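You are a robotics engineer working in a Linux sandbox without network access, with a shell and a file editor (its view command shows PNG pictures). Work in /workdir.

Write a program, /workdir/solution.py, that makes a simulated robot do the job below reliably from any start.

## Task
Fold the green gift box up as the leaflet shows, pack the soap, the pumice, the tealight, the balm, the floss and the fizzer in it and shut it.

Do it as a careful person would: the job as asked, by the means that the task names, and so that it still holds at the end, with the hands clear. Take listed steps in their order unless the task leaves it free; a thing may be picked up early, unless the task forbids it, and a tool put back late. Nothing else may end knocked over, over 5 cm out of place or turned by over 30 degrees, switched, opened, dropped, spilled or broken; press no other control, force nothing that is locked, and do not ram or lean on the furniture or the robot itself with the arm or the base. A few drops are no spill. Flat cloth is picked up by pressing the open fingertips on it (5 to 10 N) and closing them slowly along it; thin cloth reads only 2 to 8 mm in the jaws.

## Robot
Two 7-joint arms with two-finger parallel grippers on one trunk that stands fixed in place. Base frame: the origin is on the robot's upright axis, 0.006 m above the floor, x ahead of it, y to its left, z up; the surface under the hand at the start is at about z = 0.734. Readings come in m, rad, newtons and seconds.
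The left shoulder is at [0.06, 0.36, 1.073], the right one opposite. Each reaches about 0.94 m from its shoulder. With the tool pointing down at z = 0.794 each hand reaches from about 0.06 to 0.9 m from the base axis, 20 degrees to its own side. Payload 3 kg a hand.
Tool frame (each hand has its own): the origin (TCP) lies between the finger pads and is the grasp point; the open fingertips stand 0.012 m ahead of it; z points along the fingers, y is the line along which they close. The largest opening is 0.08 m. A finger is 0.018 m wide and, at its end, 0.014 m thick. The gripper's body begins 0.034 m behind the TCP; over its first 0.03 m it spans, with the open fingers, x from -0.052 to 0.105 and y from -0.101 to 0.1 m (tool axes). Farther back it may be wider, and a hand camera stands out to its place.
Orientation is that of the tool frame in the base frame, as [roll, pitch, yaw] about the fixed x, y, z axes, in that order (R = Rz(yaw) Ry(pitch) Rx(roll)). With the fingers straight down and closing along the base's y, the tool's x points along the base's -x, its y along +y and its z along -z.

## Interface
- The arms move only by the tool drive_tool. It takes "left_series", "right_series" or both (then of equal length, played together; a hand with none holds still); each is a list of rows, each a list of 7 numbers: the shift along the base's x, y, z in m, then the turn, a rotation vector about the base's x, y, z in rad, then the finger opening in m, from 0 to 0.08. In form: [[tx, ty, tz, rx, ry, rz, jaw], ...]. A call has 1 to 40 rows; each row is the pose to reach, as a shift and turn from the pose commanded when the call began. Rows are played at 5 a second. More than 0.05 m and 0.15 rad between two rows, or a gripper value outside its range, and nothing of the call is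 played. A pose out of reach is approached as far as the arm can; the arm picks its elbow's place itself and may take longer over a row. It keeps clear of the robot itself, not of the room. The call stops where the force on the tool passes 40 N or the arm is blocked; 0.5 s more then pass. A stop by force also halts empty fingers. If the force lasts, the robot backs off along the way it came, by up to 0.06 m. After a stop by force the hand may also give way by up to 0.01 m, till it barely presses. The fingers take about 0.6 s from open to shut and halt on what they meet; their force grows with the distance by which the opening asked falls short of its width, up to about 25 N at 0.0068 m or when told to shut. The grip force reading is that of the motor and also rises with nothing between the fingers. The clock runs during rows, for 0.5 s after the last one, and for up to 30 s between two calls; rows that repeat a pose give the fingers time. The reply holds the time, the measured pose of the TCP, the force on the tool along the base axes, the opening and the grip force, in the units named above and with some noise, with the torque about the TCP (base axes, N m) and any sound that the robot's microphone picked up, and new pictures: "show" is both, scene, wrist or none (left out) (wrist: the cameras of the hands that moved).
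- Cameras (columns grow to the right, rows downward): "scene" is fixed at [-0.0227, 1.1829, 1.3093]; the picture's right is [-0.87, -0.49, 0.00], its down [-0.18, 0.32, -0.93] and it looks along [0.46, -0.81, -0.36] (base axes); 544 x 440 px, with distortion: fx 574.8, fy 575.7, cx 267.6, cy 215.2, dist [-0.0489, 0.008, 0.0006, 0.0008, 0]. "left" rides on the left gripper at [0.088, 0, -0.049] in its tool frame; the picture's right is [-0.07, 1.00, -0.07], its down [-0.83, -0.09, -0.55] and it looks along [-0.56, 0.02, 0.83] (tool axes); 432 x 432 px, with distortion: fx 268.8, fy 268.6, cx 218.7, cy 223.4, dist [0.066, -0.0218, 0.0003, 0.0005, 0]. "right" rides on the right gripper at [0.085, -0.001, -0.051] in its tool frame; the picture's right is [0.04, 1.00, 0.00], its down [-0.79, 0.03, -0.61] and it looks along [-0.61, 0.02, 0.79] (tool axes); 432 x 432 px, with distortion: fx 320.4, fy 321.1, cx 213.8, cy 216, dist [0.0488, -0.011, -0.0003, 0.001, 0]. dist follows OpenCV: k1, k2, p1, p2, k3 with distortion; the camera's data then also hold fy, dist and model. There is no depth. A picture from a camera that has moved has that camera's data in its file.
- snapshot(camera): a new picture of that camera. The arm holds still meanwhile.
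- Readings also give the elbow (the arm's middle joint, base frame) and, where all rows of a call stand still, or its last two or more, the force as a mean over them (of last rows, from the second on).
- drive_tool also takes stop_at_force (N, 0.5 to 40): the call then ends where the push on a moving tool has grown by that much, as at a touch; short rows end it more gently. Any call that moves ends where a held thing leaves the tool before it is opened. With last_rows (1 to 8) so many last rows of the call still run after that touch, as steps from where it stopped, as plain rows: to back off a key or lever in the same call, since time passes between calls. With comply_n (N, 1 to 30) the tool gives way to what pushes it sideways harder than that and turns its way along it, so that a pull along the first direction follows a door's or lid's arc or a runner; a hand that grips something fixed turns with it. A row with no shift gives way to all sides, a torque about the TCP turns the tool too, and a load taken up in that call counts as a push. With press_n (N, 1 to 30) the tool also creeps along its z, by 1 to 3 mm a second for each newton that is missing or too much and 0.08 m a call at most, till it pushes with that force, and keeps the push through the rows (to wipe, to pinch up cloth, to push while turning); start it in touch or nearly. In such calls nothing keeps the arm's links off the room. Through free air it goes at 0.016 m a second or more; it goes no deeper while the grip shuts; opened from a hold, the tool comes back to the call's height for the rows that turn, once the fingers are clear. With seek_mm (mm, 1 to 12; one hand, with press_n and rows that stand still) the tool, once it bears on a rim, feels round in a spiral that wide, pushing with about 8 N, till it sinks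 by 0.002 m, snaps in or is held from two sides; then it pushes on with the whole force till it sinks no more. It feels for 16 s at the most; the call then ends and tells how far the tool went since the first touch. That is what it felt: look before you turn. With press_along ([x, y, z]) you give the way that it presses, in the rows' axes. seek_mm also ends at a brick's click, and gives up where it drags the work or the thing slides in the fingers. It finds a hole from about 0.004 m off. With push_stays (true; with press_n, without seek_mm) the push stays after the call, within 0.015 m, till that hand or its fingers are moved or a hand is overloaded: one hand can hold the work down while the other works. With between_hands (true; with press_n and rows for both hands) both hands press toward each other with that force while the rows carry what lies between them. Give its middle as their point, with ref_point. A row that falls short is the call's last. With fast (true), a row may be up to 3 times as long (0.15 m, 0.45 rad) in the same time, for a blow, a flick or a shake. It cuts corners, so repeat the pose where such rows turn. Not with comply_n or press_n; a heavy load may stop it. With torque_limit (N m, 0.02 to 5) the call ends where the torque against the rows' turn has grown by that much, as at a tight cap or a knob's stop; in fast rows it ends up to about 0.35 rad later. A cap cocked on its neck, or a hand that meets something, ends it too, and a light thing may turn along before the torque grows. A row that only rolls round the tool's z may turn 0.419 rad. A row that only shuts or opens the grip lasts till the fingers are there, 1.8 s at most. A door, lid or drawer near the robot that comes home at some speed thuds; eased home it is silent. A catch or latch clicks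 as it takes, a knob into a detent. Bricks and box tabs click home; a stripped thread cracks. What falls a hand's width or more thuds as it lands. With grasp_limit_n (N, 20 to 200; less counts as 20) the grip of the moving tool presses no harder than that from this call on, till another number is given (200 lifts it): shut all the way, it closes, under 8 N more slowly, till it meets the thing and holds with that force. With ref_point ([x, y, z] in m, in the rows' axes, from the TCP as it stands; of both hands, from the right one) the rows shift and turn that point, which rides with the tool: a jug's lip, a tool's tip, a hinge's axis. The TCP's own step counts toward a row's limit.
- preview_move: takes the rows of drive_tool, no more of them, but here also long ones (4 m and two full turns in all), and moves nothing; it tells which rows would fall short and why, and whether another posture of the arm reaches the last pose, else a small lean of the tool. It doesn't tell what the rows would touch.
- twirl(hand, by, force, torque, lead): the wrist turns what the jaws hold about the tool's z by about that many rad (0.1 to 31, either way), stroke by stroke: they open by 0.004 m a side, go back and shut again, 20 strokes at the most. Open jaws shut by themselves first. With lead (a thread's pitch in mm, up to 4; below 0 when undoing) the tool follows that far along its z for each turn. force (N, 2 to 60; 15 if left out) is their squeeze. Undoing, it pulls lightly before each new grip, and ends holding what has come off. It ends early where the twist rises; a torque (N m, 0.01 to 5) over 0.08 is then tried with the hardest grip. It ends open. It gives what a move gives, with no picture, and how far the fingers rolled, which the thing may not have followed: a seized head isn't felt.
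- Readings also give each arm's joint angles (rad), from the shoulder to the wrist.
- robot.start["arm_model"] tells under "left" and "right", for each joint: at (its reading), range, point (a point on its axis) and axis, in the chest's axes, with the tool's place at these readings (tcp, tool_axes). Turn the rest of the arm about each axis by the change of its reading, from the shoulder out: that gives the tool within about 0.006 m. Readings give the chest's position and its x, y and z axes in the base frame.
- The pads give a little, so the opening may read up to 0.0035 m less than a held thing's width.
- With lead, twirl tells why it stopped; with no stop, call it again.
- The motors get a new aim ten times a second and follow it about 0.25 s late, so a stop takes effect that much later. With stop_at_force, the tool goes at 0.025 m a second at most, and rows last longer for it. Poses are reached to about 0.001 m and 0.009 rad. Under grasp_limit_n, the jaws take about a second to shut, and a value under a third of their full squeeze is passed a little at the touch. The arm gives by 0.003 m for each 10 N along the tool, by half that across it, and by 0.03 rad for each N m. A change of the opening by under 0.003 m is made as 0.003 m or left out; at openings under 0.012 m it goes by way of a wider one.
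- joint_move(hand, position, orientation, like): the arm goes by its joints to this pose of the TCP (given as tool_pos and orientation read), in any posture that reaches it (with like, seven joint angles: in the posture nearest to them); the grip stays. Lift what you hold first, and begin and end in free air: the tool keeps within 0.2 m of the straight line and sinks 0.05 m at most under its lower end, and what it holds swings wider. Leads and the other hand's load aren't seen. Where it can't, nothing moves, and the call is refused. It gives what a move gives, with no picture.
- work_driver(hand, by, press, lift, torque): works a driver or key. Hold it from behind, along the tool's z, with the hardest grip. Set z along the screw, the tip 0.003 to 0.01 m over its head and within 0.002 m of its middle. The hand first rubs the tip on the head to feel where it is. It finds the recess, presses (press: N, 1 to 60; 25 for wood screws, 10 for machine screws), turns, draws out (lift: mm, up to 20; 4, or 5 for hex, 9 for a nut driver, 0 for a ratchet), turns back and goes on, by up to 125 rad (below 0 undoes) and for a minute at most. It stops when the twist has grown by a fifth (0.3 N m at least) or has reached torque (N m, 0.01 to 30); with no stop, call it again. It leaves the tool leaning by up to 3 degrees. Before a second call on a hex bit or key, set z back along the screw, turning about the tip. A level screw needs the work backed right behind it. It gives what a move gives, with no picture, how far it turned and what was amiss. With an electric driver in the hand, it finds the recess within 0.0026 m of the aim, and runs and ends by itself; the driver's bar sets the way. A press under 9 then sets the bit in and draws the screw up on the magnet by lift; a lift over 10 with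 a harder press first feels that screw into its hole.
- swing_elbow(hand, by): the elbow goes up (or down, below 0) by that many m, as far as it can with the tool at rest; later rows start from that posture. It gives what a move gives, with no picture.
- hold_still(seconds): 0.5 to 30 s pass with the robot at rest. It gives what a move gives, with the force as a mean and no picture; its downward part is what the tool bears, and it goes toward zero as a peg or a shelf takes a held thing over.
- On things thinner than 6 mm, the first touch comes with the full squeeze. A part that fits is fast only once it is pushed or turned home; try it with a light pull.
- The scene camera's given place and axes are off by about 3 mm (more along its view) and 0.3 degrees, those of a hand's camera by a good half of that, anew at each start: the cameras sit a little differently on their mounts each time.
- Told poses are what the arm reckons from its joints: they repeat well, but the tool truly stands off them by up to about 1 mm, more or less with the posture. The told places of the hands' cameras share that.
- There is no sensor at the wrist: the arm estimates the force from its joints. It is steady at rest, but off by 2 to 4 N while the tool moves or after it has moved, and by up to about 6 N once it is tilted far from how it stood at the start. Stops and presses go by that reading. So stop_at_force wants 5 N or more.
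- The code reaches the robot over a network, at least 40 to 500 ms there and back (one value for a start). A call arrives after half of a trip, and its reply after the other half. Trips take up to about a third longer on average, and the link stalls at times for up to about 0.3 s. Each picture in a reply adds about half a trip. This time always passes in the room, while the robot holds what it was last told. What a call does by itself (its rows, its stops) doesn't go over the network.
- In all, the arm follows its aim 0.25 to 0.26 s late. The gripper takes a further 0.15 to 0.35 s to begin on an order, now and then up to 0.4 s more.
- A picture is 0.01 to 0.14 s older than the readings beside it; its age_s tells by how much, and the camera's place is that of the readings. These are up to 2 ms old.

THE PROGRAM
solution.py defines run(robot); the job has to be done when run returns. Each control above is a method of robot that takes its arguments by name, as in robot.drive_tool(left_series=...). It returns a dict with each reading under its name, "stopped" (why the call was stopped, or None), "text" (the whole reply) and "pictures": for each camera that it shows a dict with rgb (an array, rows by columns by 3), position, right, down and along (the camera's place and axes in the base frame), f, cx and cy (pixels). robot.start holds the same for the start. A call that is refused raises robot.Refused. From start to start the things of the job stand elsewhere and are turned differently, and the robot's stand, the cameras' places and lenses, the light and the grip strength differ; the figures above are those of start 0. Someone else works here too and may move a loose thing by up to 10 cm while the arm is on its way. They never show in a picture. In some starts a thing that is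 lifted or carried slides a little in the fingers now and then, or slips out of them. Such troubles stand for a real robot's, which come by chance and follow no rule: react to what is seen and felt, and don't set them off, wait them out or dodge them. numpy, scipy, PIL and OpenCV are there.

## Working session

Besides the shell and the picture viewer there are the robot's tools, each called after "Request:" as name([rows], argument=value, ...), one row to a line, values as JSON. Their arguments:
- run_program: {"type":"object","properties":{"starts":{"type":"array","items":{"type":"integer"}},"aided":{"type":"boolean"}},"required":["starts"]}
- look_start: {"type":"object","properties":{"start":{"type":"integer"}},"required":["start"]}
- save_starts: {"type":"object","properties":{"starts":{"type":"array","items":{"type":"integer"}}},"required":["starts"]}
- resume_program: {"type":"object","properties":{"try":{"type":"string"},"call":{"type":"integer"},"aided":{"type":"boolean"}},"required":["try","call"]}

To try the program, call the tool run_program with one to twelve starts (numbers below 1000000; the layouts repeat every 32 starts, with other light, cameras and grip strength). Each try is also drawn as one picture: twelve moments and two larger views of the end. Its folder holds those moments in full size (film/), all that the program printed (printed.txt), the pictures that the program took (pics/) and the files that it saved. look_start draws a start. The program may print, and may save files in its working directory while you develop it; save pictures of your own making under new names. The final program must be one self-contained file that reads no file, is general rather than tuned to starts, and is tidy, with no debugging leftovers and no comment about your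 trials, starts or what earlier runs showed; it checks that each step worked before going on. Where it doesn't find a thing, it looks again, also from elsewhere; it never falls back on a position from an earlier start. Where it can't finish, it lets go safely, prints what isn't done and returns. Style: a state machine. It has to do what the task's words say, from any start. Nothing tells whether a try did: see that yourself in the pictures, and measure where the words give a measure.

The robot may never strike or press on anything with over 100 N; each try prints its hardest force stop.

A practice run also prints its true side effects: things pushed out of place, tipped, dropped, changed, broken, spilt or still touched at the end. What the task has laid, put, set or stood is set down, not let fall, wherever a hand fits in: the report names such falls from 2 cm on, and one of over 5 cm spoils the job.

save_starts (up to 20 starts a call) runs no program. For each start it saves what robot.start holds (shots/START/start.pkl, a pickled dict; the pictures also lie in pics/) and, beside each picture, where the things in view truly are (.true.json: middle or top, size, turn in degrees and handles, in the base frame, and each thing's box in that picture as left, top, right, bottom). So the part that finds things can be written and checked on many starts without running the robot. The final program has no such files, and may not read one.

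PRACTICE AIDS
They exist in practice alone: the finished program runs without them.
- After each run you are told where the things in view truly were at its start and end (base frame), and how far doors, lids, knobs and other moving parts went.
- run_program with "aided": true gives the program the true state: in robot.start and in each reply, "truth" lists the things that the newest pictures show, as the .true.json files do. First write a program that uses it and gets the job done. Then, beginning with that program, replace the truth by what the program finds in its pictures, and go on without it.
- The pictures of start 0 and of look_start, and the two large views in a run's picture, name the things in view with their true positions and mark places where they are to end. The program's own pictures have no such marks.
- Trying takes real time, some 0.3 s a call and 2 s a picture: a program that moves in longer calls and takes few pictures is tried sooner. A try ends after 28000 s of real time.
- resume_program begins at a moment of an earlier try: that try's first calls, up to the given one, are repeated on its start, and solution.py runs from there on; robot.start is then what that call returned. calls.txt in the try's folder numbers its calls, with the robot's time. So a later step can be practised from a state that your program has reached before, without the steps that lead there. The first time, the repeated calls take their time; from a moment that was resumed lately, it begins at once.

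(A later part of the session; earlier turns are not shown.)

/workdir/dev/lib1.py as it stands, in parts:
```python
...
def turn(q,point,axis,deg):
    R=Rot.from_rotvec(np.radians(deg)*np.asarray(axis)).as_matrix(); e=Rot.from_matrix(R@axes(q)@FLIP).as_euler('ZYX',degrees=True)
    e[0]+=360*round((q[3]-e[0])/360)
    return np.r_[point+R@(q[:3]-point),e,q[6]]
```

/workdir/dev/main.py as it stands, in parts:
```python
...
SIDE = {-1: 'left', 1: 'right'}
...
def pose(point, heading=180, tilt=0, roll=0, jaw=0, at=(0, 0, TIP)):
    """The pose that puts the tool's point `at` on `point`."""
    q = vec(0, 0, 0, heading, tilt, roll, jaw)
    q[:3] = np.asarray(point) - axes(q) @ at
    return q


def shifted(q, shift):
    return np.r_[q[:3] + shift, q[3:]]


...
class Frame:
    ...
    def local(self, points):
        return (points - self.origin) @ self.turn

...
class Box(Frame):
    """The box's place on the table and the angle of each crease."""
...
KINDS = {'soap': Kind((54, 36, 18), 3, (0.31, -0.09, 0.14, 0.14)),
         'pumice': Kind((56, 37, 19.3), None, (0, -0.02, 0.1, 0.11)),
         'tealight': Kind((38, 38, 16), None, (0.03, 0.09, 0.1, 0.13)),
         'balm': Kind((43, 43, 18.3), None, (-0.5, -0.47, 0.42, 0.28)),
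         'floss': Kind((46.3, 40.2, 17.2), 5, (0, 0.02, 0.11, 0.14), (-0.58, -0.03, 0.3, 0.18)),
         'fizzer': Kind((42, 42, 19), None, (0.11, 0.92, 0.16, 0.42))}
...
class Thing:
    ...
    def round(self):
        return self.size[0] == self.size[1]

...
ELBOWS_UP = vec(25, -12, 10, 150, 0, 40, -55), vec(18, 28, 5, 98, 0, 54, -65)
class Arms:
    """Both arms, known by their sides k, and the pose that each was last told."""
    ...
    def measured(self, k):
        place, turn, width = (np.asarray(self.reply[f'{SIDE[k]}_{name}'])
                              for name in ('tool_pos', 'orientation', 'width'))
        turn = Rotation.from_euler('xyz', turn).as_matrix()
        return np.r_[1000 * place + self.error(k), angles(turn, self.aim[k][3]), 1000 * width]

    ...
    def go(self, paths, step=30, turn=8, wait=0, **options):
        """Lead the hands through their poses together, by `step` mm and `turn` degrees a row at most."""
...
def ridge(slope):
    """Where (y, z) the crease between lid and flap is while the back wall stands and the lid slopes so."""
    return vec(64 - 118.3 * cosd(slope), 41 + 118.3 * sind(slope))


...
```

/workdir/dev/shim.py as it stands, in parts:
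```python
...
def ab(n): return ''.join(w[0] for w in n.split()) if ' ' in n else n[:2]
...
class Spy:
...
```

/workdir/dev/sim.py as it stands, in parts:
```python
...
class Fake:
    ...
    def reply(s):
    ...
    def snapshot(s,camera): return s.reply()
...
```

```bash
cd /workdir; cat dev/use; cat dev/shim.py
```

```text
#!/bin/bash
cd /workdir; dev/mk
printf "import sys; sys.path.insert(0,'/workdir/dev')\nimport shim\ndef run(robot): shim.run(robot,%s)\n" "$1" > solution.py
cd dev; python -c "import shim"
import sys,pickle,os,time,traceback
import main
from main import *
np.set_printoptions(precision=1,suppress=True,linewidth=220)
NAME={'front wall':'front','wall top':'top','inner wall':'inner','back wall':'back','lid flap':'flap','left lid wing':'left wing','right lid wing':'right wing'}
def ab(n): return ''.join(w[0] for w in n.split()) if ' ' in n else n[:2]
class Done(BaseException): pass
class Spy:
    def __init__(s,r,n=0):
        s.r=r; s.n=n; s.T={}; s.fresh={}; s.Refused=r.Refused; s.start=r.start; s.peak={'left':0,'right':0}; s.note(r.start); s.det=open('detail.txt','w',buffering=1); s.where=''
    def note(s,o):
        s.t=o.get('time') or s.__dict__.get('t',0)
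        for t in o.get('truth') or []:
            n=t['name'].replace('green gift box ','').replace('green gift ',''); n=NAME.get(n,n); s.T[n]=s.fresh[n]=t
    def __getattr__(s,name):
        def f(**kw):
            s.n+=1; o=getattr(s.r,name)(**kw); s.note(o)
            if name!='snapshot':
                for h in s.peak: s.peak[h]=max(s.peak[h],np.linalg.norm(o[h+'_wrist_force']))
                if 'left the tool' in str(o['stopped']): print('   LEFT',s.n,s.where)
                if 'heard' in o: print('   heard',s.n,o['heard'])
                if 'out of reach' in o['text']: print('   REACH',s.n,[l for l in o['text'].split('\n') if 'out of reach' in l])
            return o
        return f
def run(robot,until=None,resume=None,film=(),stop_on_trouble=False,margin=False):
    sys.stdout=open('log.txt','w',buffering=1)
    assert bool(resume)==(robot.start['time']>0),'wrong tool'
    if resume:
        D=pickle.load(open(f'/workdir/runs/{resume[0]}/states.pkl','rb'))[resume[1]]; spy=Spy(robot,resume[1])
        job=Job.__new__(Job); job.fallen=set(); job.failed_grips=[]; job.__dict__.update(pickle.loads(D['job'])); job.arms=Arms.__new__(Arms); job.arms.__dict__.update(pickle.loads(D['arms'])); job.arms.robot=spy; job.arms.reply=robot.start; job.arms.load=None; job.arms.postures=ELBOWS_WIDE if job.arms.postures[0][0]<0 else ELBOWS_UP
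    else: spy=Spy(robot); job=Job(spy)
    states={}; looks=[]
    def truthline():
        b=spy.T.get('box'); return ' '.join(f"{ab(n)}{t['now']:.0f}" for n,t in spy.fresh.items() if 'now' in t and abs(t['now'])>1.5)+(f" {b['centre']} {b['yaw']} {b['tilt']}" if b else '')
    def wrapstate(name):
        f=getattr(Job,name)
        def g(self):
            if name==until: raise Done
            states[spy.n]=dict(state=name,job=pickle.dumps({k:v for k,v in self.__dict__.items() if k not in('arms','first_views')}),arms=pickle.dumps({k:v for k,v in self.arms.__dict__.items() if k not in('robot','reply','seen')}))
            print(f'> {name} {spy.n} t{spy.t:.0f}',end=''); return f(self)
        g.__name__=name; setattr(Job,name,g)
    for n in STATES:
        if hasattr(Job,n): wrapstate(n)
    def after(owner,name,post):
        f=getattr(owner,name)
        def g(*a,**k):
            pre=job.box; r=f(*a,**k); post(r,pre,*a); return r
        setattr(owner,name,g)
    def sawbox(views,pre,self,names=(),*a):
        b=self.box; t=spy.T.get('box'); s=f'  box sup {b.support(views):.2f}'
        s+=f" err {(b.origin-1000*np.array(t['centre']))[:2]} {wrap(b.yaw-t['yaw']):.1f}" if t else ''
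        print(s,'at',self.edge.local(b.origin)[:2].round(),f'{wrap(b.yaw-self.edge.yaw):.0f}',' '.join(f"{ab(n)} {b.folds[n]:.0f}"+(f"/{spy.T[n]['now']:.0f}" if n in spy.fresh else '') for n in PANELS if n in names))
    after(Job,'see_box',sawbox)
    look=Arms.look
    def lookx(self,sides=SIDE):
        pics=[]; snap=spy.snapshot; n0=spy.n; old=spy.fresh; spy.fresh={}
        def sn(camera): o=snap(camera=camera); pics.append((o['pictures'][camera],self.measured(-1 if camera=='left' else 1))); return o
        spy.snapshot=sn; r=look(self,sides); del spy.snapshot
        if pics: looks.append(dict(n=spy.n,by=sys._getframe(1).f_code.co_name,hands=[q for p,q in pics],sides=list(sides),box=job.box,unchanged=job.unchanged,errors=self.camera_errors,shifts={k:self.error(k) for k in SIDE},things=dict(job.things),T=dict(spy.T),fresh=list(spy.fresh),table=job.table,names=sys._getframe(1).f_locals.get('names'),thing=sys._getframe(1).f_locals.get('thing') or sys._getframe(2).f_locals.get('name')))
        else: spy.fresh=old
        return r
    Arms.look=lookx
    def err(t):
        u=spy.T.get(t.name)
        return f"{t.name[:4]} {t.score:.2f}"+(f" e{(t.place-1000*np.array(u['centre']))[:2]}"+('' if t.round else f" {wrap(t.yaw-u['yaw'],180):.0f}")+f" w{t.size[1]-1000*u['size'][1]:.0f}"+(f" TILT{u['tilt']}" if u['tilt']>2 else '') if u else f' {t.place[:2].round()}')
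    after(Job,'see_thing',lambda t,*a:print('  saw',err(t),(t.face,round(t.place[2]-job.table)) if t.plain or t.place[2]>job.table+4 else ''))
    after(Job,'see_contents',lambda r,*a:r and print('  in:',*[err(t)+f' r{room_for_lid(job.box,t.outline()[0]):.0f};' for t in ([r[n] for n in KINDS if n in r][-1 if len(r)<6 else 0:])]))
    after(main,'choose_slot',lambda t,*a:print('  slot',job.box.local(t.place)[:2]-SLOTS[t.name][:2],f'room {t.score:.1f}'))
    after(Job,'feel_table',lambda r,*a:print(f'  table {job.table:.1f}',spy.T['box']['foot_top_z'] if spy.T else '',job.edge.origin[0],round(job.edge.yaw,1),[f'{t.score:.2f}' for t in job.things.values()]))
    after(Arms,'correct',lambda r,pre,self,k,e:print(f' [{k} err {self.wide_errors[k]}]',end=''))
    def stroke(owner,name):
        f=getattr(owner,name)
        def g(*a,**k):
            spy.peak={'left':0,'right':0}; spy.where=name
            try: r=f(*a,**k)
            finally: spy.where=''
            print(f'  {name}',a[2] if len(a)>2 and isinstance(a[2],int) else '',f"F {spy.peak['left']:.0f} {spy.peak['right']:.0f}",'' if r is None else np.round(r,1)); return r
        setattr(owner,name,g)
    for n in STROKES:
        if hasattr(main,n): stroke(main,n)
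    play=Arms.play
    def playx(self,rows,options):
        if spy.where in film: spy.fresh={}; options=dict(options,show='both')
        try: play(self,rows,options)
        finally: print(spy.n,sys._getframe(2).f_code.co_name,sys._getframe(2).f_lineno,*[f"|{(self.measured(k)-self.aim[k])[:3]} F{np.round(self.reply[h+'_wrist_force']).astype(int)} w{self.measured(k)[6]:.1f} q{np.degrees(self.reply[h+'_joint angles']).round().astype(int).tolist()}" for k,h in SIDE.items()],truthline() if spy.where in film else '',file=spy.det)
        if margin and spy.where:
            d=(self.aim[1]-self.aim[-1])[:3]*(1,1,0)
            if np.linalg.norm(d)<200:
                spy.n+=1; o=robot.preview_move(left_series=[[0,-0.002*i,0,0,0,0,self.aim[-1][6]/1000] for i in range(1,21)]); t=o['text'] if isinstance(o,dict) else str(o)
                if 'meet' in t: print('     margin',sys._getframe(2).f_code.co_name,sys._getframe(2).f_lineno,t[:130].replace('\n',' '),np.round(self.reply['left_elbow'],2).tolist(),np.round(self.reply['right_elbow'],2).tolist())
    Arms.play=playx
    if stop_on_trouble:
        let_go=Job.let_go; count=[0]
        def lg(self):
            spy.fresh={}; [spy.snapshot(camera=c) for c in ('scene',)]; self.arms.look(); print('  at',spy.n,truthline()); count[0]+=1
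            if count[0]>=stop_on_trouble: raise Done
            let_go(self)
        Job.let_go=lg
    if resume: Job.find_box=getattr(Job,D['state'])
    try: job.run()
    except Done: pass
    except Exception: traceback.print_exc(file=sys.stdout)
    print('end',spy.n,round(spy.t),'cpu',round(time.process_time()))
    pickle.dump(states,open('states.pkl','wb')); pickle.dump(looks,open('looks.pkl','wb'))
STATES='find_box feel_table check_cameras check_hands raise_sides turn_ears fold_front seat_tabs crease_lid pack shut_lid check_lid'.split()
STROKES='feel_beside slide draw raise_side fold_ears roll_front lock_front crease_wing crease_flap lower_lid tuck_flap press_lid set_down'.split()
```

```bash
cd /workdir; cat src/d_arms.py; sed -n 1,140p src/a_geometry.py
```

```text
# ---------------------------------------------------------------- moving

# Joint angles with the hand 420 and 670 from the shoulder. Wide elbows keep the wrists apart and off their
# straight position while both hands work on the box; with the elbows up, a hand turns and reaches farthest.
ELBOWS_WIDE = vec(-63, 55, 101, 145, -61, 67, -11), vec(-31, 57, 72, 94, -56, 73, -38)
ELBOWS_UP = vec(25, -12, 10, 150, 0, 40, -55), vec(18, 28, 5, 98, 0, 54, -65)


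class Arms:
    """Both arms, known by their sides k, and the pose that each was last told."""

    def __init__(self, robot):
        self.robot, self.reply, self.sounds, self.postures = robot, robot.start, '', ELBOWS_UP
        self.load = None    # while a thing is carried: the hand, the thing and the pose in which it was taken
        self.camera_errors, self.wide_errors = dict.fromkeys(SIDE, np.zeros(6)), dict.fromkeys(SIDE, np.zeros(3))
        self.aim = dict.fromkeys(SIDE, pose((0, 0, 0), jaw=80))
        self.aim = {k: self.measured(k) for k in SIDE}
        views = {k: View(robot.start['pictures'][side], self.aim[k]) for k, side in SIDE.items()}
        self.mounts = {k: ((views[k].eye - q[:3]) @ axes(q), axes(q).T @ views[k].axes) for k, q in self.aim.items()}

    def error(self, k):
        return self.wide_errors[k] * (self.postures is ELBOWS_WIDE)

    def correct(self, k, error):
        """Note that, with wide elbows, the hand stands this far from where it is reckoned to."""
        self.wide_errors[k], self.aim[k] = self.wide_errors[k] + error, shifted(self.aim[k], error)

    def measured(self, k):
        place, turn, width = (np.asarray(self.reply[f'{SIDE[k]}_{name}'])
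                              for name in ('tool_pos', 'orientation', 'width'))
        turn = Rotation.from_euler('xyz', turn).as_matrix()
        return np.r_[1000 * place + self.error(k), angles(turn, self.aim[k][3]), 1000 * width]

    def held_up(self, k):
        """How far something keeps the hand above its aim."""
        return self.measured(k)[2] - self.aim[k][2]

    def facing(self, k, eye, target, down=(1, 0, 0)):
        """The pose in which the hand's camera looks from `eye` at `target`."""
        along = unit(np.subtract(target, eye))
        right = unit(np.cross(down, along))
        place, camera_axes = self.mounts[k]
        return pose(eye, *angles(np.c_[right, np.cross(along, right), along] @ camera_axes.T, 180), 80, place)

    def rows(self, stages, step, turn):
        rows = [self.aim]
        for goals in stages:
            last = rows[-1]
            ways = [np.abs(q - last[k]) for k, q in goals.items()]
            length = max(max(np.linalg.norm(w[:3]) / step, np.hypot(w[3] + w[5], w[4]) / turn) for w in ways)
            count = int(length - 1e-6) + 1
            rows += [{k: opened(last[k] + (q - last[k]) * n / count, q[6]) for k, q in goals.items()}
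                     for n in range(1, count + 1)]
        return rows[1:]

    def go(self, paths, step=30, turn=8, wait=0, **options):
        """Lead the hands through their poses together, by `step` mm and `turn` degrees a row at most."""
        paths = {k: np.atleast_2d(path) for k, path in paths.items()}
        rows = self.rows([{k: path[min(i, len(path) - 1)] for k, path in paths.items()}
                          for i in range(max(map(len, paths.values())) + wait)], step, turn)
        while rows:
            aims = dict(self.aim)
            try:
                self.play(rows[:40], options)
                rows = rows[40:]
            except Trouble as trouble:
                slip = re.search(r'row (\d+).*left the tool', str(trouble))
                if self.load or not slip:       # card may slide from between the fingers, a thing may not
                    raise
                rows = self.rows([aims | row for row in rows[int(slip[1]) - 1:]], step, turn)

    def play(self, rows, options):
        def change(start, q):
            turn = Rotation.from_matrix(axes(q) @ axes(start).T).as_rotvec()
            return np.r_[(q - start)[:3] / 1000, turn, q[6] / 1000].tolist()

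        series = {f'{SIDE[k]}_series': [change(self.aim[k], row[k]) for row in rows] for k in rows[0]}
        self.order('drive_tool', rows[-1], **series, **options)

    def order(self, control, goals, **arguments):
        try:
            self.reply = getattr(self.robot, control)(**arguments)
        except self.robot.Refused as refusal:
            raise Trouble(refusal) from None
        self.aim.update(goals)
        self.sounds += str(self.reply.get('heard', ''))
        if self.reply['stopped'] or 'out of reach' in self.reply['text']:
            self.aim = {k: opened(self.measured(k), self.aim[k][6]) for k in SIDE}
            raise Trouble(self.reply['stopped'] or 'a pose is out of reach')

    def travel(self, goals, z, **options):
        """Rise to this height, cross over and come down on the goals."""
        self.go({k: [raised(self.aim[k], z), raised(goal, z), goal] for k, goal in goals.items()}, 36, **options)

    def settle(self, goals, z, postures=None):
        """Travel to goals that lie in free air, and there take up these postures or regain the last ones."""
        with suppress(Trouble):
            self.travel(goals, z)
        postures = self.postures = postures or self.postures
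        for k, q in goals.items():
            like = postures[0] + (postures[1] - postures[0]) * (np.linalg.norm(from_shoulder(k, q)) - 420) / 250
            off = np.degrees(self.reply[f'{SIDE[k]}_joint angles']) - like
            if abs(off[1]) > 8 or np.abs(off).max() > 30 or not np.allclose(self.aim[k][:6], q[:6]):
                self.take_posture(k, q, like)

    def take_posture(self, k, q, like):
        """Go to the pose by the joints; where the arm finds no way, change the posture by halves."""
        place, turn = (q[:3] - self.error(k)) / 1000, Rotation.from_matrix(axes(q)).as_euler('xyz')
        for share in (1, 1, 0.5, 1, 0.5, 1):
            joints = share * np.radians(like) + (1 - share) * np.asarray(self.reply[f'{SIDE[k]}_joint angles'])
            with suppress(Trouble):
                self.order('joint_move', {k: opened(q, self.aim[k][6])}, hand=SIDE[k], position=place.tolist(),
                           orientation=turn.tolist(), like=joints.tolist())
                if share == 1:
                    return
        raise Trouble(f'the {SIDE[k]} arm finds no way into its posture')

    def look(self, sides=SIDE):
        pictures = {k: self.robot.snapshot(camera=SIDE[k])['pictures'][SIDE[k]] for k in sides}
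        return [View(pictures[k], self.measured(k), self.error(k)).corrected(self.camera_errors[k]) for k in sides]


"""Fold the green gift box, pack the six things in it and shut it.

Lengths are in mm and angles in degrees. The box's own frame has its origin on the table under
the middle of its floor, x to the right and y toward the lid. A hand's pose is the vector
[x, y, z, heading, tilt, roll, jaw]; the heading is the side on which its camera stands.
"""
import copy
import itertools
import re
from collections import Counter
from contextlib import suppress
from dataclasses import dataclass, replace

import cv2
import numpy as np
from scipy.ndimage import map_coordinates
from scipy.optimize import minimize
from scipy.spatial import ConvexHull
from scipy.spatial.transform import Rotation

SIDE = {-1: 'left', 1: 'right'}
FLIP = np.diag([1.0, -1.0, -1.0])
TIP, HALF, THICK = 12.0, 8.7, 13.5      # a fingertip's lead on the TCP, half width and thickness
REACH = 785                             # how far from its shoulder an upright hand works
WEIGHTS = (1, 2.5, 1.5)                 # how much brightness, red to green and green to blue count in an edge


class Trouble(Exception):
    """A step went wrong and may be tried again."""


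class GiveUp(Exception):
    """The job can't be finished."""


# ---------------------------------------------------------------- geometry

def vec(*values):
    return np.array(values, float)


def unit(v):
    return v / np.linalg.norm(v, axis=-1, keepdims=True)


def cosd(angle):
    return np.cos(np.radians(angle))


def sind(angle):
    return np.sin(np.radians(angle))


def wrap(angle, period=360):
    return (angle + period / 2) % period - period / 2


def rz(angle):
    c, s = cosd(angle), sind(angle)
    return np.array([[c, -s, 0], [s, c, 0], [0, 0, 1]])


def axes(q):
    """The tool's axes in a pose."""
    return Rotation.from_euler('ZYX', q[3:6], degrees=True).as_matrix() @ FLIP


def angles(tool_axes, near):
    """Heading (the one nearest to `near`), tilt and roll of these tool axes."""
    heading, tilt, roll = Rotation.from_matrix(tool_axes @ FLIP).as_euler('ZYX', degrees=True)
    return near + wrap(heading - near), tilt, roll


def pose(point, heading=180, tilt=0, roll=0, jaw=0, at=(0, 0, TIP)):
    """The pose that puts the tool's point `at` on `point`."""
    q = vec(0, 0, 0, heading, tilt, roll, jaw)
    q[:3] = np.asarray(point) - axes(q) @ at
    return q


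def shifted(q, shift):
    return np.r_[q[:3] + shift, q[3:]]


def opened(q, jaw):
    return np.r_[q[:6], np.clip(jaw, 0, 80)]


def raised(q, z):
    return shifted(q, (0, 0, max(z - q[2], 0)))


def swung(q, point, axis, angle):
    """The pose turned about a line."""
    turn = Rotation.from_rotvec(np.radians(angle) * axis).as_matrix()
    return np.r_[point + turn @ (q[:3] - point), angles(turn @ axes(q), q[3]), q[6]]


def from_shoulder(k, point):
    return np.r_[point[:2] - (60, -360 * k), 0]


def nearer_hand(place):
    return min(SIDE, key=lambda k: np.linalg.norm(from_shoulder(k, place)))


def leaned(k, q, point):
    """The pose, leaned about the point toward the shoulder as far as the arm's reach needs."""
    axis = unit(np.cross(from_shoulder(k, q), (0, 0, 1)))
    for angle in range(0, 41, 2):
        lean = swung(q, point, axis, angle)
        if np.linalg.norm(from_shoulder(k, lean[:3] - 207 * axes(lean)[:, 2])) < REACH:
            break
    return lean


def finger(q, sign, rise=0):
    """Points round one finger, that far up from its tip."""
    corners = [(x, sign * (q[6] / 2 + y), TIP - rise) for x in (-HALF, 0, HALF) for y in (0, THICK + 0.35 * rise)]
    return q[:3] + np.array(corners) @ axes(q).T


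class Frame:
    """A frame that lies on the table."""

    def __init__(self, origin, yaw):
        self.origin, self.yaw, self.turn = np.array(origin, float), yaw, rz(yaw)

    def point(self, x, y, z=0):
        return self.origin + self.turn @ vec(x, y, z)

    def local(self, points):
        return (points - self.origin) @ self.turn

    def toward(self, other, share):
        return Frame(self.origin + share * (other.origin - self.origin),
                     self.yaw + share * wrap(other.yaw - self.yaw))

    def side(self, k, x, y, z, tilt=0, jaw=0, at=(0, 0, TIP), roll=0, swing=0):
        """A pose of the hand on side k (-1 left, 1 right), mirrored for the left one.
```

```bash
cd /workdir; sed -n 1,110p src/b_box.py; cat src/f_handling.py; ls dev
```

```text
# ---------------------------------------------------------------- seeing the box

class Panel:
    """One convex piece of the 3 mm card as it lies in the flat blank; its first edge is its crease."""

    def __init__(self, parent, corners, creases=(0,)):
        self.parent = parent
        self.corners = np.c_[np.array(corners, float), np.zeros(len(corners))]
        steps = np.roll(self.corners, -1, 0) - self.corners
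        outward = unit(np.cross(steps, (0, 0, 1)))
        outward *= np.sign(outward[0] @ (self.corners[0] - self.corners.mean(0)))
        self.axis = np.cross((0, 0, 1), outward[0])
        self.solid = np.r_[self.corners + (0, 0, 1.5), self.corners - (0, 0, 1.5)]
        self.normals = np.r_[outward, [(0, 0, 1), (0, 0, -1)]]
        self.offsets = np.r_[np.sum(outward * self.corners, 1), 1.5, 1.5]
        self.is_green = np.r_[np.isin(np.arange(len(corners)), creases), True, True]
        counts = np.maximum(np.linalg.norm(steps, axis=1) // 4, 1).astype(int)
        edge = np.repeat(np.arange(len(corners)), counts)
        share = np.concatenate([(np.arange(n) + 0.5) / n for n in counts])
        self.rim = self.corners[edge] + share[:, None] * steps[edge]
        self.rim_along, self.rim_out = unit(steps)[edge], outward[edge]

    def hit(self, eye, rays):
        """How far along each ray it meets the card, and whether the card is green there."""
        slope = rays @ self.normals.T + 1e-9
        reach = (self.offsets - self.normals @ eye) / slope
        entry = np.where(slope < 0, reach, -np.inf)
        met = entry.max(1) < np.where(slope > 0, reach, np.inf).min(1)
        return np.where(met, entry.max(1), np.inf), met & self.is_green[entry.argmax(1)]


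def cut_blank():
    def strip(parent, y0, y1, half0, half1, creases=(0, 2)):
        return Panel(parent, [(-half0, y0), (half0, y0), (half1, y1), (-half1, y1)], creases)

    panels = {'floor': strip(None, -64, 64, 91.5, 91.5, range(4)),
              'front': strip('floor', -64, -102, 92.5, 92.5),
              'top': strip('front', -102, -109, 88, 88),
              'inner': strip('top', -109, -144, 88, 85.5, (0,)),
              'back': strip('floor', 64, 102, 91.5, 91.5),
              'lid': strip('back', 102, 220.3, 86.7, 86.7, range(4)),
              'flap': strip('lid', 220.3, 249, 81, 70.5, (0,))}
    for k, side in SIDE.items():
        for name, parent, corners, creases in (
                ('side', 'floor', [(91.5, -61), (91.5, 61), (128.5, 61), (128.5, -61)], (0, 1, 3)),
                ('front ear', f'{side} side', [(95, -61), (126.7, -61), (126.7, -89), (117.5, -109), (95, -109)], (0,)),
                ('back ear', f'{side} side', [(95, 61), (126.7, 61), (126.7, 87), (117.5, 106), (95, 106)], (0,)),
                ('wing', 'lid', [(86.7, 107.5), (86.7, 213), (116, 202), (116, 141), (108, 126), (99, 114)], (0,))):
            panels[f'{side} {name}'] = Panel(parent, np.array(corners) * (k, 1), creases)
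    return panels


PANELS = cut_blank()


class Box(Frame):
    """The box's place on the table and the angle of each crease."""

    def __init__(self, origin, yaw, folds=None):
        super().__init__(origin, yaw)
        self.folds = dict(folds or dict.fromkeys(PANELS, 0.0))

    def changed(self, names, change):
        """The box after a change of x, y, z, yaw and the named creases."""
        folds = {name: self.folds[name] + by for name, by in zip(names, change[4:])}
        return Box(self.origin + change[:3], self.yaw + change[3], self.folds | folds)

    def folded(self, folds):
        return Box(self.origin, self.yaw, self.folds | folds)

    def is_begun(self):
        return any(self.folds.values())

    def lid_turn(self):
        return self.folds['back'] + self.folds['lid']

    def overbend(self):
        """How far its creases are beyond the angles at which card can rest."""
        return sum(max(-8 - angle, 0, angle - 112) for angle in self.folds.values())

    def frames(self):
        """The turn and shift that carry each panel from the flat blank into the room."""
        frames = {None: (self.turn, self.origin + (0, 0, 1.5))}
        turns = Rotation.from_rotvec([p.axis * self.folds[n] for n, p in PANELS.items()], degrees=True)
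        for (name, panel), fold in zip(PANELS.items(), turns.as_matrix()):
            turn, shift = frames[panel.parent]
            frames[name] = turn @ fold, shift + turn @ (panel.corners[0] - fold @ panel.corners[0])
        del frames[None]
        return frames

    def solids(self):
        return [PANELS[name].solid @ turn.T + shift for name, (turn, shift) in self.frames().items()]

    def distance(self, points):
        """How far the points lie outside of it, seen from above."""
        hulls = [ConvexHull(solid[:, :2]).equations for solid in self.solids()]
        return np.min([np.max(points[..., :2] @ hull[:, :2].T + hull[:, 2], -1) for hull in hulls], 0)

    def cover(self, views):
        """How much more green than other ground the box's shape covers in the views."""
        solids, total = self.solids(), 0
        ends = np.cumsum([len(solid) for solid in solids])[:-1]
        for view in views:
            mask = np.zeros(view.green_shape.shape, np.uint8)
            for pixels in np.split(np.int32(8 * view.project(np.concatenate(solids))), ends):
                cv2.fillConvexPoly(mask, cv2.convexHull(pixels), 1, shift=4)
            total += view.green_shape[mask > 0].sum()
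        return total

    def edges(self, view, names=PANELS):
# ---------------------------------------------------------------- handling the things

SLOTS = {'soap': (-5, -21, 179), 'pumice': (-54, -12, 62), 'tealight': (51, 37, 133),   # x, y and the jaws' line,
         'balm': (-41, 32, 159), 'floss': (49, -16, 44), 'fizzer': (6, 33, 135)}        # with room for the fingers
GRIP_HEIGHT = 6     # of the fingertips above a thing's foot


def fingers(q, rise=0):
    return np.r_[finger(q, -1, rise), finger(q, 1, rise)]


def room_for_fingers(box, points):
    """The least distance from each set of points to the upper edges of the open box's walls and back ears."""
    x, y, _ = np.moveaxis(box.local(points), -1, 0)
    return np.min([89 - abs(x), y + 55.5, 80 - y, np.maximum(44 - abs(x), 59.5 - y)], (0, -1))


def room_for_lid(box, points):
    """The least distance from each set of points to where the wings, the flap and the back wall go."""
    x, y, _ = np.moveaxis(box.local(points), -1, 0)
    return np.min([85 - abs(x), y + 52.3, 59.5 - y], (0, -1))


def is_inside(box, places):
    x, y, _ = np.moveaxis(box.local(places), -1, 0)
    return (box.folds['front'] > 60) & (abs(x) < 91) & (-64 < y) & (y < 90)


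def width_of(thing, heading):
    return np.ptp(thing.outline()[0] @ rz(heading)[:, 1])


def choose_grip(k, thing, others, box, failed):
    """The best pose in which to take the thing: across it, with room for the fingers and the camera; or None."""
    ahead = 180 + np.degrees(np.arctan2(*from_shoulder(k, thing.place)[1::-1]))
    tips, choices = thing.place + (0, 0, GRIP_HEIGHT), []
    neighbours = [other for other in others if other.place[2] + other.size[2] > tips[2] - 2]
    for turn, play in itertools.product(range(0, 360, 10 if thing.round else 90), (18, 8)):
        heading = ahead + 45 * k + wrap(thing.yaw + turn - ahead - 45 * k)
        width = width_of(thing, heading)
        q = leaned(k, pose(tips, heading, jaw=width + play), tips)
        q = shifted(q, (0, 0, max(0, thing.place[2] + 3 - fingers(q)[:, 2].min())))
        at_rim = fingers(q, np.clip(box.origin[2] + 35 - tips[2], 0, 26))
        walls = (room_for_fingers(box, at_rim) if is_inside(box, thing.place) else
                 box.distance(at_rim).min() if box.is_begun() else 99)
        camera = q[:3] + np.array([(105, y, -31) for y in (-15, 0, 15)]) @ axes(q).T
        height = camera[:, 2].min() - thing.place[2]
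        camera_room = min(height - 8, max(height - 22, room_among(others, camera)))
        room = min(8, walls, room_among(neighbours, fingers(q, 12)), camera_room)
        bite = thing.place[2] + thing.size[2] - fingers(opened(q, width))[:, 2].max()
        tried = any(np.linalg.norm(miss[:3] - q[:3]) < 8 and abs(wrap(miss[3] - q[3], 180)) < 25 for miss in failed)
        if walls > -5 and not tried and abs(heading - ahead - 45 * k) < 150:
            choices.append((room + bite / 2 + (play - width) / 4 - abs(heading - 180 - 45 * k) / 60, q))
    return max(choices, key=lambda choice: choice[0])[1] if choices else None


def choose_slot(thing, others, box):
    """The thing as it is to lie in the box: near its slot, or else wherever it and the fingers have room."""
    x, y, line = SLOTS[thing.name]
    near = itertools.product(np.arange(x - 6, x + 7), np.arange(y - 6, y + 7))
    places = np.array([box.point(*xy, 3) for xy in (*near, *itertools.product(range(-68, 69, 4), range(-36, 45, 4)))])
    off = np.linalg.norm(places - box.point(x, y, 3), axis=1)
    choices = []
    for turn in range(-90, 90, 6):
        laid = replace(thing, place=np.zeros(3), yaw=box.yaw + line + 90 + turn)
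        q = pose((0, 0, GRIP_HEIGHT), laid.yaw, jaw=laid.size[1])
        ring, low, high = (places[:, None] + points for points in (laid.outline(24)[0], fingers(q, 8), fingers(q, 26)))
        room = np.minimum(room_among(others, ring), room_for_lid(box, ring))
        room = np.min([room, room_for_fingers(box, high), np.maximum(room_among(others, low), room - 8)], 0)
        score = np.minimum(room, 4) - 3 * np.tanh((off + abs(turn) / 3) / 9)
        choices.append((score.max(), turn, replace(laid, place=places[score.argmax()], score=room[score.argmax()])))
    return max(choices)[2]


def lift_way(box, k, place):
    """Where a carried thing's foot passes between this place and the box's side, clear of walls and lid."""
    x, y, _ = box.local(place)
    if not box.is_begun():
        return [box.point(x, y, 32)]
    if abs(x) < 150 and y < 90:
        return [box.point(x, y, 48), box.point(k * 140, 0, 48)]
    return [box.point(x, y, 32)] + [box.point(k * max(k * x, 240), y, 32), box.point(k * 240, 20, 32)] * int(y > 20)


def set_down(arms, k, goal, play):
    """Lower the held thing until it stands, a little aside if it lands on a rim, and open the jaws by `play`."""
    for aside in (0, 3.5, -3.5):
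        low = shifted(goal, aside * axes(goal)[:, 0] - (0, 0, 0.5))
        above = raised(low, arms.aim[k][2] + 3 * bool(aside))
        try:
            arms.go({k: [raised(arms.aim[k], above[2]), above, low]}, 5, stop_at_force=8)
        except Trouble:
            arms.go({k: opened(arms.aim[k], 0)}, wait=1)
        width = arms.measured(k)[6]
        if width < 10:
            raise Trouble('the thing has left the fingers')
        if arms.measured(k)[2] < goal[2] + 9:
            arms.go({k: opened(arms.aim[k], width + play)}, wait=3)
            return
    raise Trouble('something is under the thing')


def nudge(arms, k, way, tip_over):
    """Press the fingertips on the thing under them and draw it this way; then push it over, if it is to be."""
    with suppress(Trouble):
        arms.go({k: shifted(arms.aim[k], (0, 0, -28))}, 2, stop_at_force=7)
    q = opened(arms.measured(k), 0)
    stages = [(0, -1.5), (1, -1.5)] + [(1, 8), (0, 8), (0, -7), (1.8, -7)] * tip_over
    arms.go({k: [shifted(q, share * way + (0, 0, up)) for share, up in stages]}, 4, stop_at_force=22)
    arms.go({k: shifted(arms.aim[k], (0, 0, 60))}, 15)


__pycache__
air.py
bak069
col.py
cov.py
d
drops
e103.py
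e88.py
e90.py
ed.py
evb.py
evb2.py
evf.py
evflap.py
evlid.py
evs.py
evs2.py
exp1.py
exp2.py
exp3.py
f
gal.py
geo.py
k1.py
k2.py
k3.py
k4.py
k5.py
k6.py
k7.py
k8.py
k9.py
kin.py
l
lay.py
lay2.py
lay32.py
lib0.py
lib1.py
main.py
man.py
mk
mont.py
o1.py
o2.py
ortho.py
ov.py
p_.py
pics.py
s
shim.py
sim.py
st.py
st2.py
st3.py
st4.py
st5.py
t1.py
t2.py
t3.py
t40.py
use
v1.py
v10.py
v11.py
v2.py
v3.py
v4.py
v5.py
v6.py
v7.py
v8.py
v9.py
vis0.py
```

```bash
cd /workdir; cp solution.py dev/final086.py; cat > dev/p1026.py <<'E'
import sys
from main import *
import shim
def run(robot, steps=((54,21),(44,21),(34,21),(30,21),(27,21),(24,21),(23.6,16),(23.3,12),(23,8))):
    sys.stdout=open('log.txt','w',buffering=1)
    spy=shim.Spy(robot); 
    A=Arms.__new__(Arms); A.robot=spy; A.reply=robot.start; A.sounds=''; A.postures=ELBOWS_UP; A.load=None
    A.wide_errors=dict.fromkeys(SIDE,np.zeros(3)); A.aim=dict.fromkeys(SIDE,pose((0,0,0),jaw=80)); A.aim={k:A.measured(k) for k in SIDE}
    k=max(SIDE,key=lambda k:A.aim[k][6]); A.aim[k][6]=66; A.aim[-k][6]=0
    for c in ('scene','left','right'): spy.snapshot(camera=c)
    def truebox():
        b=spy.T['box']; return Box((*(1000*np.array(b['centre'][:2])),1000*b['foot_top_z'][0]),b['yaw'])
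    def line():
        b=spy.T['box']; B=truebox()
        print(spy.n,' '.join(f"{shim.ab(n)}{t['now']:.0f}" for n,t in spy.fresh.items() if 'now' in t),b['centre'],b['yaw'],b['tilt'],*[f"{h} F{np.round(np.array(A.reply[h+'_wrist_force'])@B.turn).astype(int)} {B.local(A.measured(j)[:3])}" for j,h in SIDE.items()])
    line(); B=truebox(); print('k',k)
    for n,t in spy.T.items():
        if n in KINDS: print(n,B.local(1000*np.array(t['centre'])),t['size'],t['yaw']-B.yaw,t['tilt'])
    def on_ridge(s,q=0): return B.turn@np.r_[k*(48-q),ridge(s)-(s/8,0)]
    def on_wing(s,q=0): return B.turn@np.r_[-k*(107-q),ridge(s)]
    a0=dict(A.aim)
    for st in steps:
        spy.fresh={}
        try: A.go({k:shifted(a0[k],on_ridge(*st)-on_ridge(54)),-k:shifted(a0[-k],on_wing(*st)-on_wing(54))},4,show='both')
        except Trouble as t: print(t); line(); break
        print(st,end=' '); line()
E
printf "import sys; sys.path.insert(0,'/workdir/dev')\nimport p1026\ndef run(robot): p1026.run(robot)\n" > solution.py; cd dev; python -c "import p1026"
```

```text
(no output)
```

Request:
resume_program(try="086_start1026", call=377, aided=true)

```text
start 1026: the program ran to its end; ended at 771 s after 7 calls; force stops 1, the hardest at 44 N; side effects: gift lid is still touched; gift flap is still touched; gift right dust is still touched; gift left dust is still touched; picture: runs/087_start1026/film.png
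truly, at the start (base frame, m): green gift box middle [0.565, -0.05, 0.744], turned -91.0 degrees; soap middle [0.594, -0.245, 0.751], turned -68.0 degrees; green gift box inside top [0.567, -0.05, 0.745], turned -91.0 degrees; pumice middle [0.498, -0.224, 0.752], turned -56.0 degrees; tealight middle [0.531, -0.448, 0.751], turned 33.0 degrees; balm middle [0.578, 0.2, 0.752], turned -120.0 degrees; floss middle [0.712, 0.224, 0.751], turned -158.0 degrees; fizzer middle [0.531, 0.302, 0.752], turned -125.0 degrees; green gift box left front ear middle [0.482, 0.062, 0.744], turned to 0.0 degrees (shut 90.0, open 0.0); green gift box left side middle [0.567, 0.061, 0.744], turned to 0.0 degrees (shut 90.0, open 0.0); green gift box left back ear middle [0.649, 0.059, 0.744], turned to 0.0 degrees (shut 90.0, open 0.0); green gift box front wall middle [0.482, -0.049, 0.744], turned to -0.0 degrees (shut 90.0, open 0.0); green gift box wall top middle [0.459, -0.048, 0.744], turned to -0.0 degrees (shut 90.0, open 0.0); green gift box inner wall middle [0.437, -0.048, 0.744], turned to 0.0 degrees (shut 90.0, open 0.0); green gift box left lid wing middle [0.73, 0.048, 0.744], turned to 0.0 degrees (shut 90.0, open 0.0); green gift box back wall middle [0.648, -0.051, 0.744], turned to -0.0 degrees (shut 90.0, open 0.0)
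truly, at the end (base frame, m): green gift box middle [0.51, 0.0, 0.744], turned -89.0 degrees; soap middle [0.49, 0.005, 0.754], turned 180.0 degrees; green gift box inside top [0.511, 0.0, 0.745], turned -89.0 degrees; pumice middle [0.5, 0.054, 0.755], turned -115.0 degrees; tealight middle [0.544, -0.047, 0.754], turned -54.0 degrees; balm middle [0.543, 0.043, 0.755], turned -95.0 degrees; floss middle [0.491, -0.05, 0.754], turned -136.0 degrees; fizzer middle [0.545, -0.001, 0.755], turned -128.0 degrees; green gift box right lid wing middle [0.521, -0.087, 0.814], turned to 90.4 degrees (shut 90.0, open 0.0); green gift box left lid wing middle [0.518, 0.09, 0.814], turned to 76.8 degrees (shut 90.0, open 0.0); green gift box lid flap middle [0.474, -0.001, 0.859], turned to 55.8 degrees (shut 90.0, open 0.0); green gift box right side middle [0.511, -0.091, 0.763], turned to 90.9 degrees (shut 90.0, open 0.0); green gift box lid middle [0.531, 0.0, 0.822], turned to 46.9 degrees (shut 90.0, open 0.0); green gift box left side middle [0.508, 0.092, 0.763], turned to 89.4 degrees (shut 90.0, open 0.0); green gift box left front ear middle [0.448, 0.067, 0.763], turned to 89.5 degrees (shut 90.0, open 0.0); green gift box wall top middle [0.449, -0.001, 0.781], turned to 94.5 degrees (shut 90.0, open 0.0)
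truly, parts that move: green gift box left front ear turns from 90 (shut) to 0 (open) degrees: 0 at the start, -65.5 to 162.5 on the way, 89.5 at the end; green gift box left side turns from 90 (shut) to 0 (open) degrees: 0 at the start, 0 to 156.3 on the way, 89.4 at the end; green gift box left back ear turns from 90 (shut) to 0 (open) degrees: 0 at the start, -65.5 to 160.4 on the way, 87.7 at the end; green gift box front wall turns from 90 (shut) to 0 (open) degrees: -0 at the start, -0.1 to 91.6 on the way, 89.3 at the end; green gift box wall top turns from 90 (shut) to 0 (open) degrees: -0 at the start, -0 to 98.3 on the way, 94.5 at the end; green gift box inner wall turns from 90 (shut) to 0 (open) degrees: 0 at the start, 0 to 108.4 on the way, 84.1 at the end; green gift box left lid wing turns from 90 (shut) to 0 (open) degrees: 0 at the start, 0 to 104 on the way, 76.8 at the end; green gift box back wall turns from 90 (shut) to 0 (open) degrees: -0 at the start, -0.1 to 42.2 on the way, 34.8 at the end
```

```bash
cd /workdir; cp dev/final086.py solution.py; cat runs/087_start1026/log.txt; ls runs/087_start1026/pics; cat dev/mont.py
```

```text
3 rw56 lw56 fl58 rs91 li40 ls92 rbe90 rfe90 lfe90 [0.507, -0.002, 0.744] -91.0 0 left F[-1  0  2] [-84.6  -3.1 134.1] right F[1 1 2] [115.1   8.1 117. ]
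k -1
soap [ -5.7 -20.1  12. ] [0.052, 0.035, 0.018] 269.0 0
pumice [-53.9  -8.9  13. ] [0.06, 0.04, 0.019] -26.0 0
tealight [47.4 32.8 12. ] [0.041, 0.041, 0.017] 35.0 0
balm [-42.6  33.3  13. ] [0.04, 0.04, 0.019] -5.0 0
floss [ 49.4 -21.1  12. ] [0.047, 0.041, 0.017] -47.0 0
fizzer [ 1.4 34.  13. ] [0.039, 0.039, 0.019] -39.0 0
(54, 21) 4 rw94 lw87 fl57 li41 rs91 ls92 rbe90 lfe90 [0.511, -0.002, 0.744] -89.0 0 left F[-6  0  2] [-64.9  -3.8 133.9] right F[6 1 1] [ 96.7   1.1 116.2]
(44, 21) 5 rw94 lw89 fl56 rs91 li46 ls92 lfe90 to95 [0.512, -0.001, 0.744] -89.0 0 left F[-5  0  2] [-64.3 -19.6 119.7] right F[4 2 2] [ 96.5 -15.1 103.4]
(34, 21) 6 rw92 lw86 fl61 rs91 li48 ls91 lfe90 to95 [0.511, -0.001, 0.744] -89.0 0 left F[-8 10 25] [-65.7 -24.  115. ] right F[6 3 5] [ 95.9 -26.9  88.3]
stopped in row 3 (left hand): the force on the tool passed its limit at 44 N (the readings are from after the stop); the commanded pose is now the measured one
7 rw90 lw77 fl56 rs91 li47 ls89 lfe90 to94 [0.51, 0.0, 0.744] -89.0 0 left F[0 0 0] [-66.1 -22.8 112.8] right F[2 2 5] [ 97.  -27.5  87. ]
430_scene.json
430_scene.png
431_left.json
431_left.png
432_right.json
432_right.png
433_left.json
433_left.png
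433_right.json
433_right.png
433_scene.json
433_scene.png
434_left.json
434_left.png
434_right.json
434_right.png
434_scene.json
434_scene.png
435_left.json
435_left.png
435_right.json
435_right.png
435_scene.json
435_scene.png
436_left.json
436_left.png
436_right.json
436_right.png
436_scene.json
436_scene.png
import sys,cv2,numpy as np
def mont(fs,out='/tmp/m.png',cols=3,scale=1.0):
    ims=[]
    for f in fs:
        im=cv2.imread(f) if isinstance(f,str) else f
        im=cv2.resize(im,None,fx=scale,fy=scale,interpolation=cv2.INTER_AREA if scale<1 else cv2.INTER_CUBIC)
        if isinstance(f,str): cv2.putText(im,f.split('/')[-1][:-4],(3,12),0,0.42,(0,255,255),1)
        ims.append(im)
    h=max(i.shape[0] for i in ims); w=max(i.shape[1] for i in ims)
    rows=(len(ims)+cols-1)//cols
    M=np.zeros((rows*h,cols*w,3),np.uint8)
    for k,i in enumerate(ims): M[k//cols*h:k//cols*h+i.shape[0],k%cols*w:k%cols*w+i.shape[1]]=i
    cv2.imwrite(out,M)
if __name__=='__main__':
    mont(sys.argv[3:],cols=int(sys.argv[1]),scale=float(sys.argv[2]))
```

```bash
cd /workdir; P=runs/087_start1026/pics; python dev/mont.py 4 1.1 $P/433_left.png $P/434_left.png $P/435_left.png $P/436_left.png $P/433_right.png $P/434_right.png $P/435_right.png $P/436_right.png; python - <<'E'
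import cv2,numpy as np
P='/workdir/runs/087_start1026/pics/'
ims=[cv2.resize(cv2.imread(P+f'{n}_scene.png')[110:280,170:330],None,fx=3,fy=3,interpolation=cv2.INTER_CUBIC) for n in (433,434,435,436)]
cv2.imwrite('/tmp/m2.png',np.hstack(ims))
E
```

```text
(no output)
```

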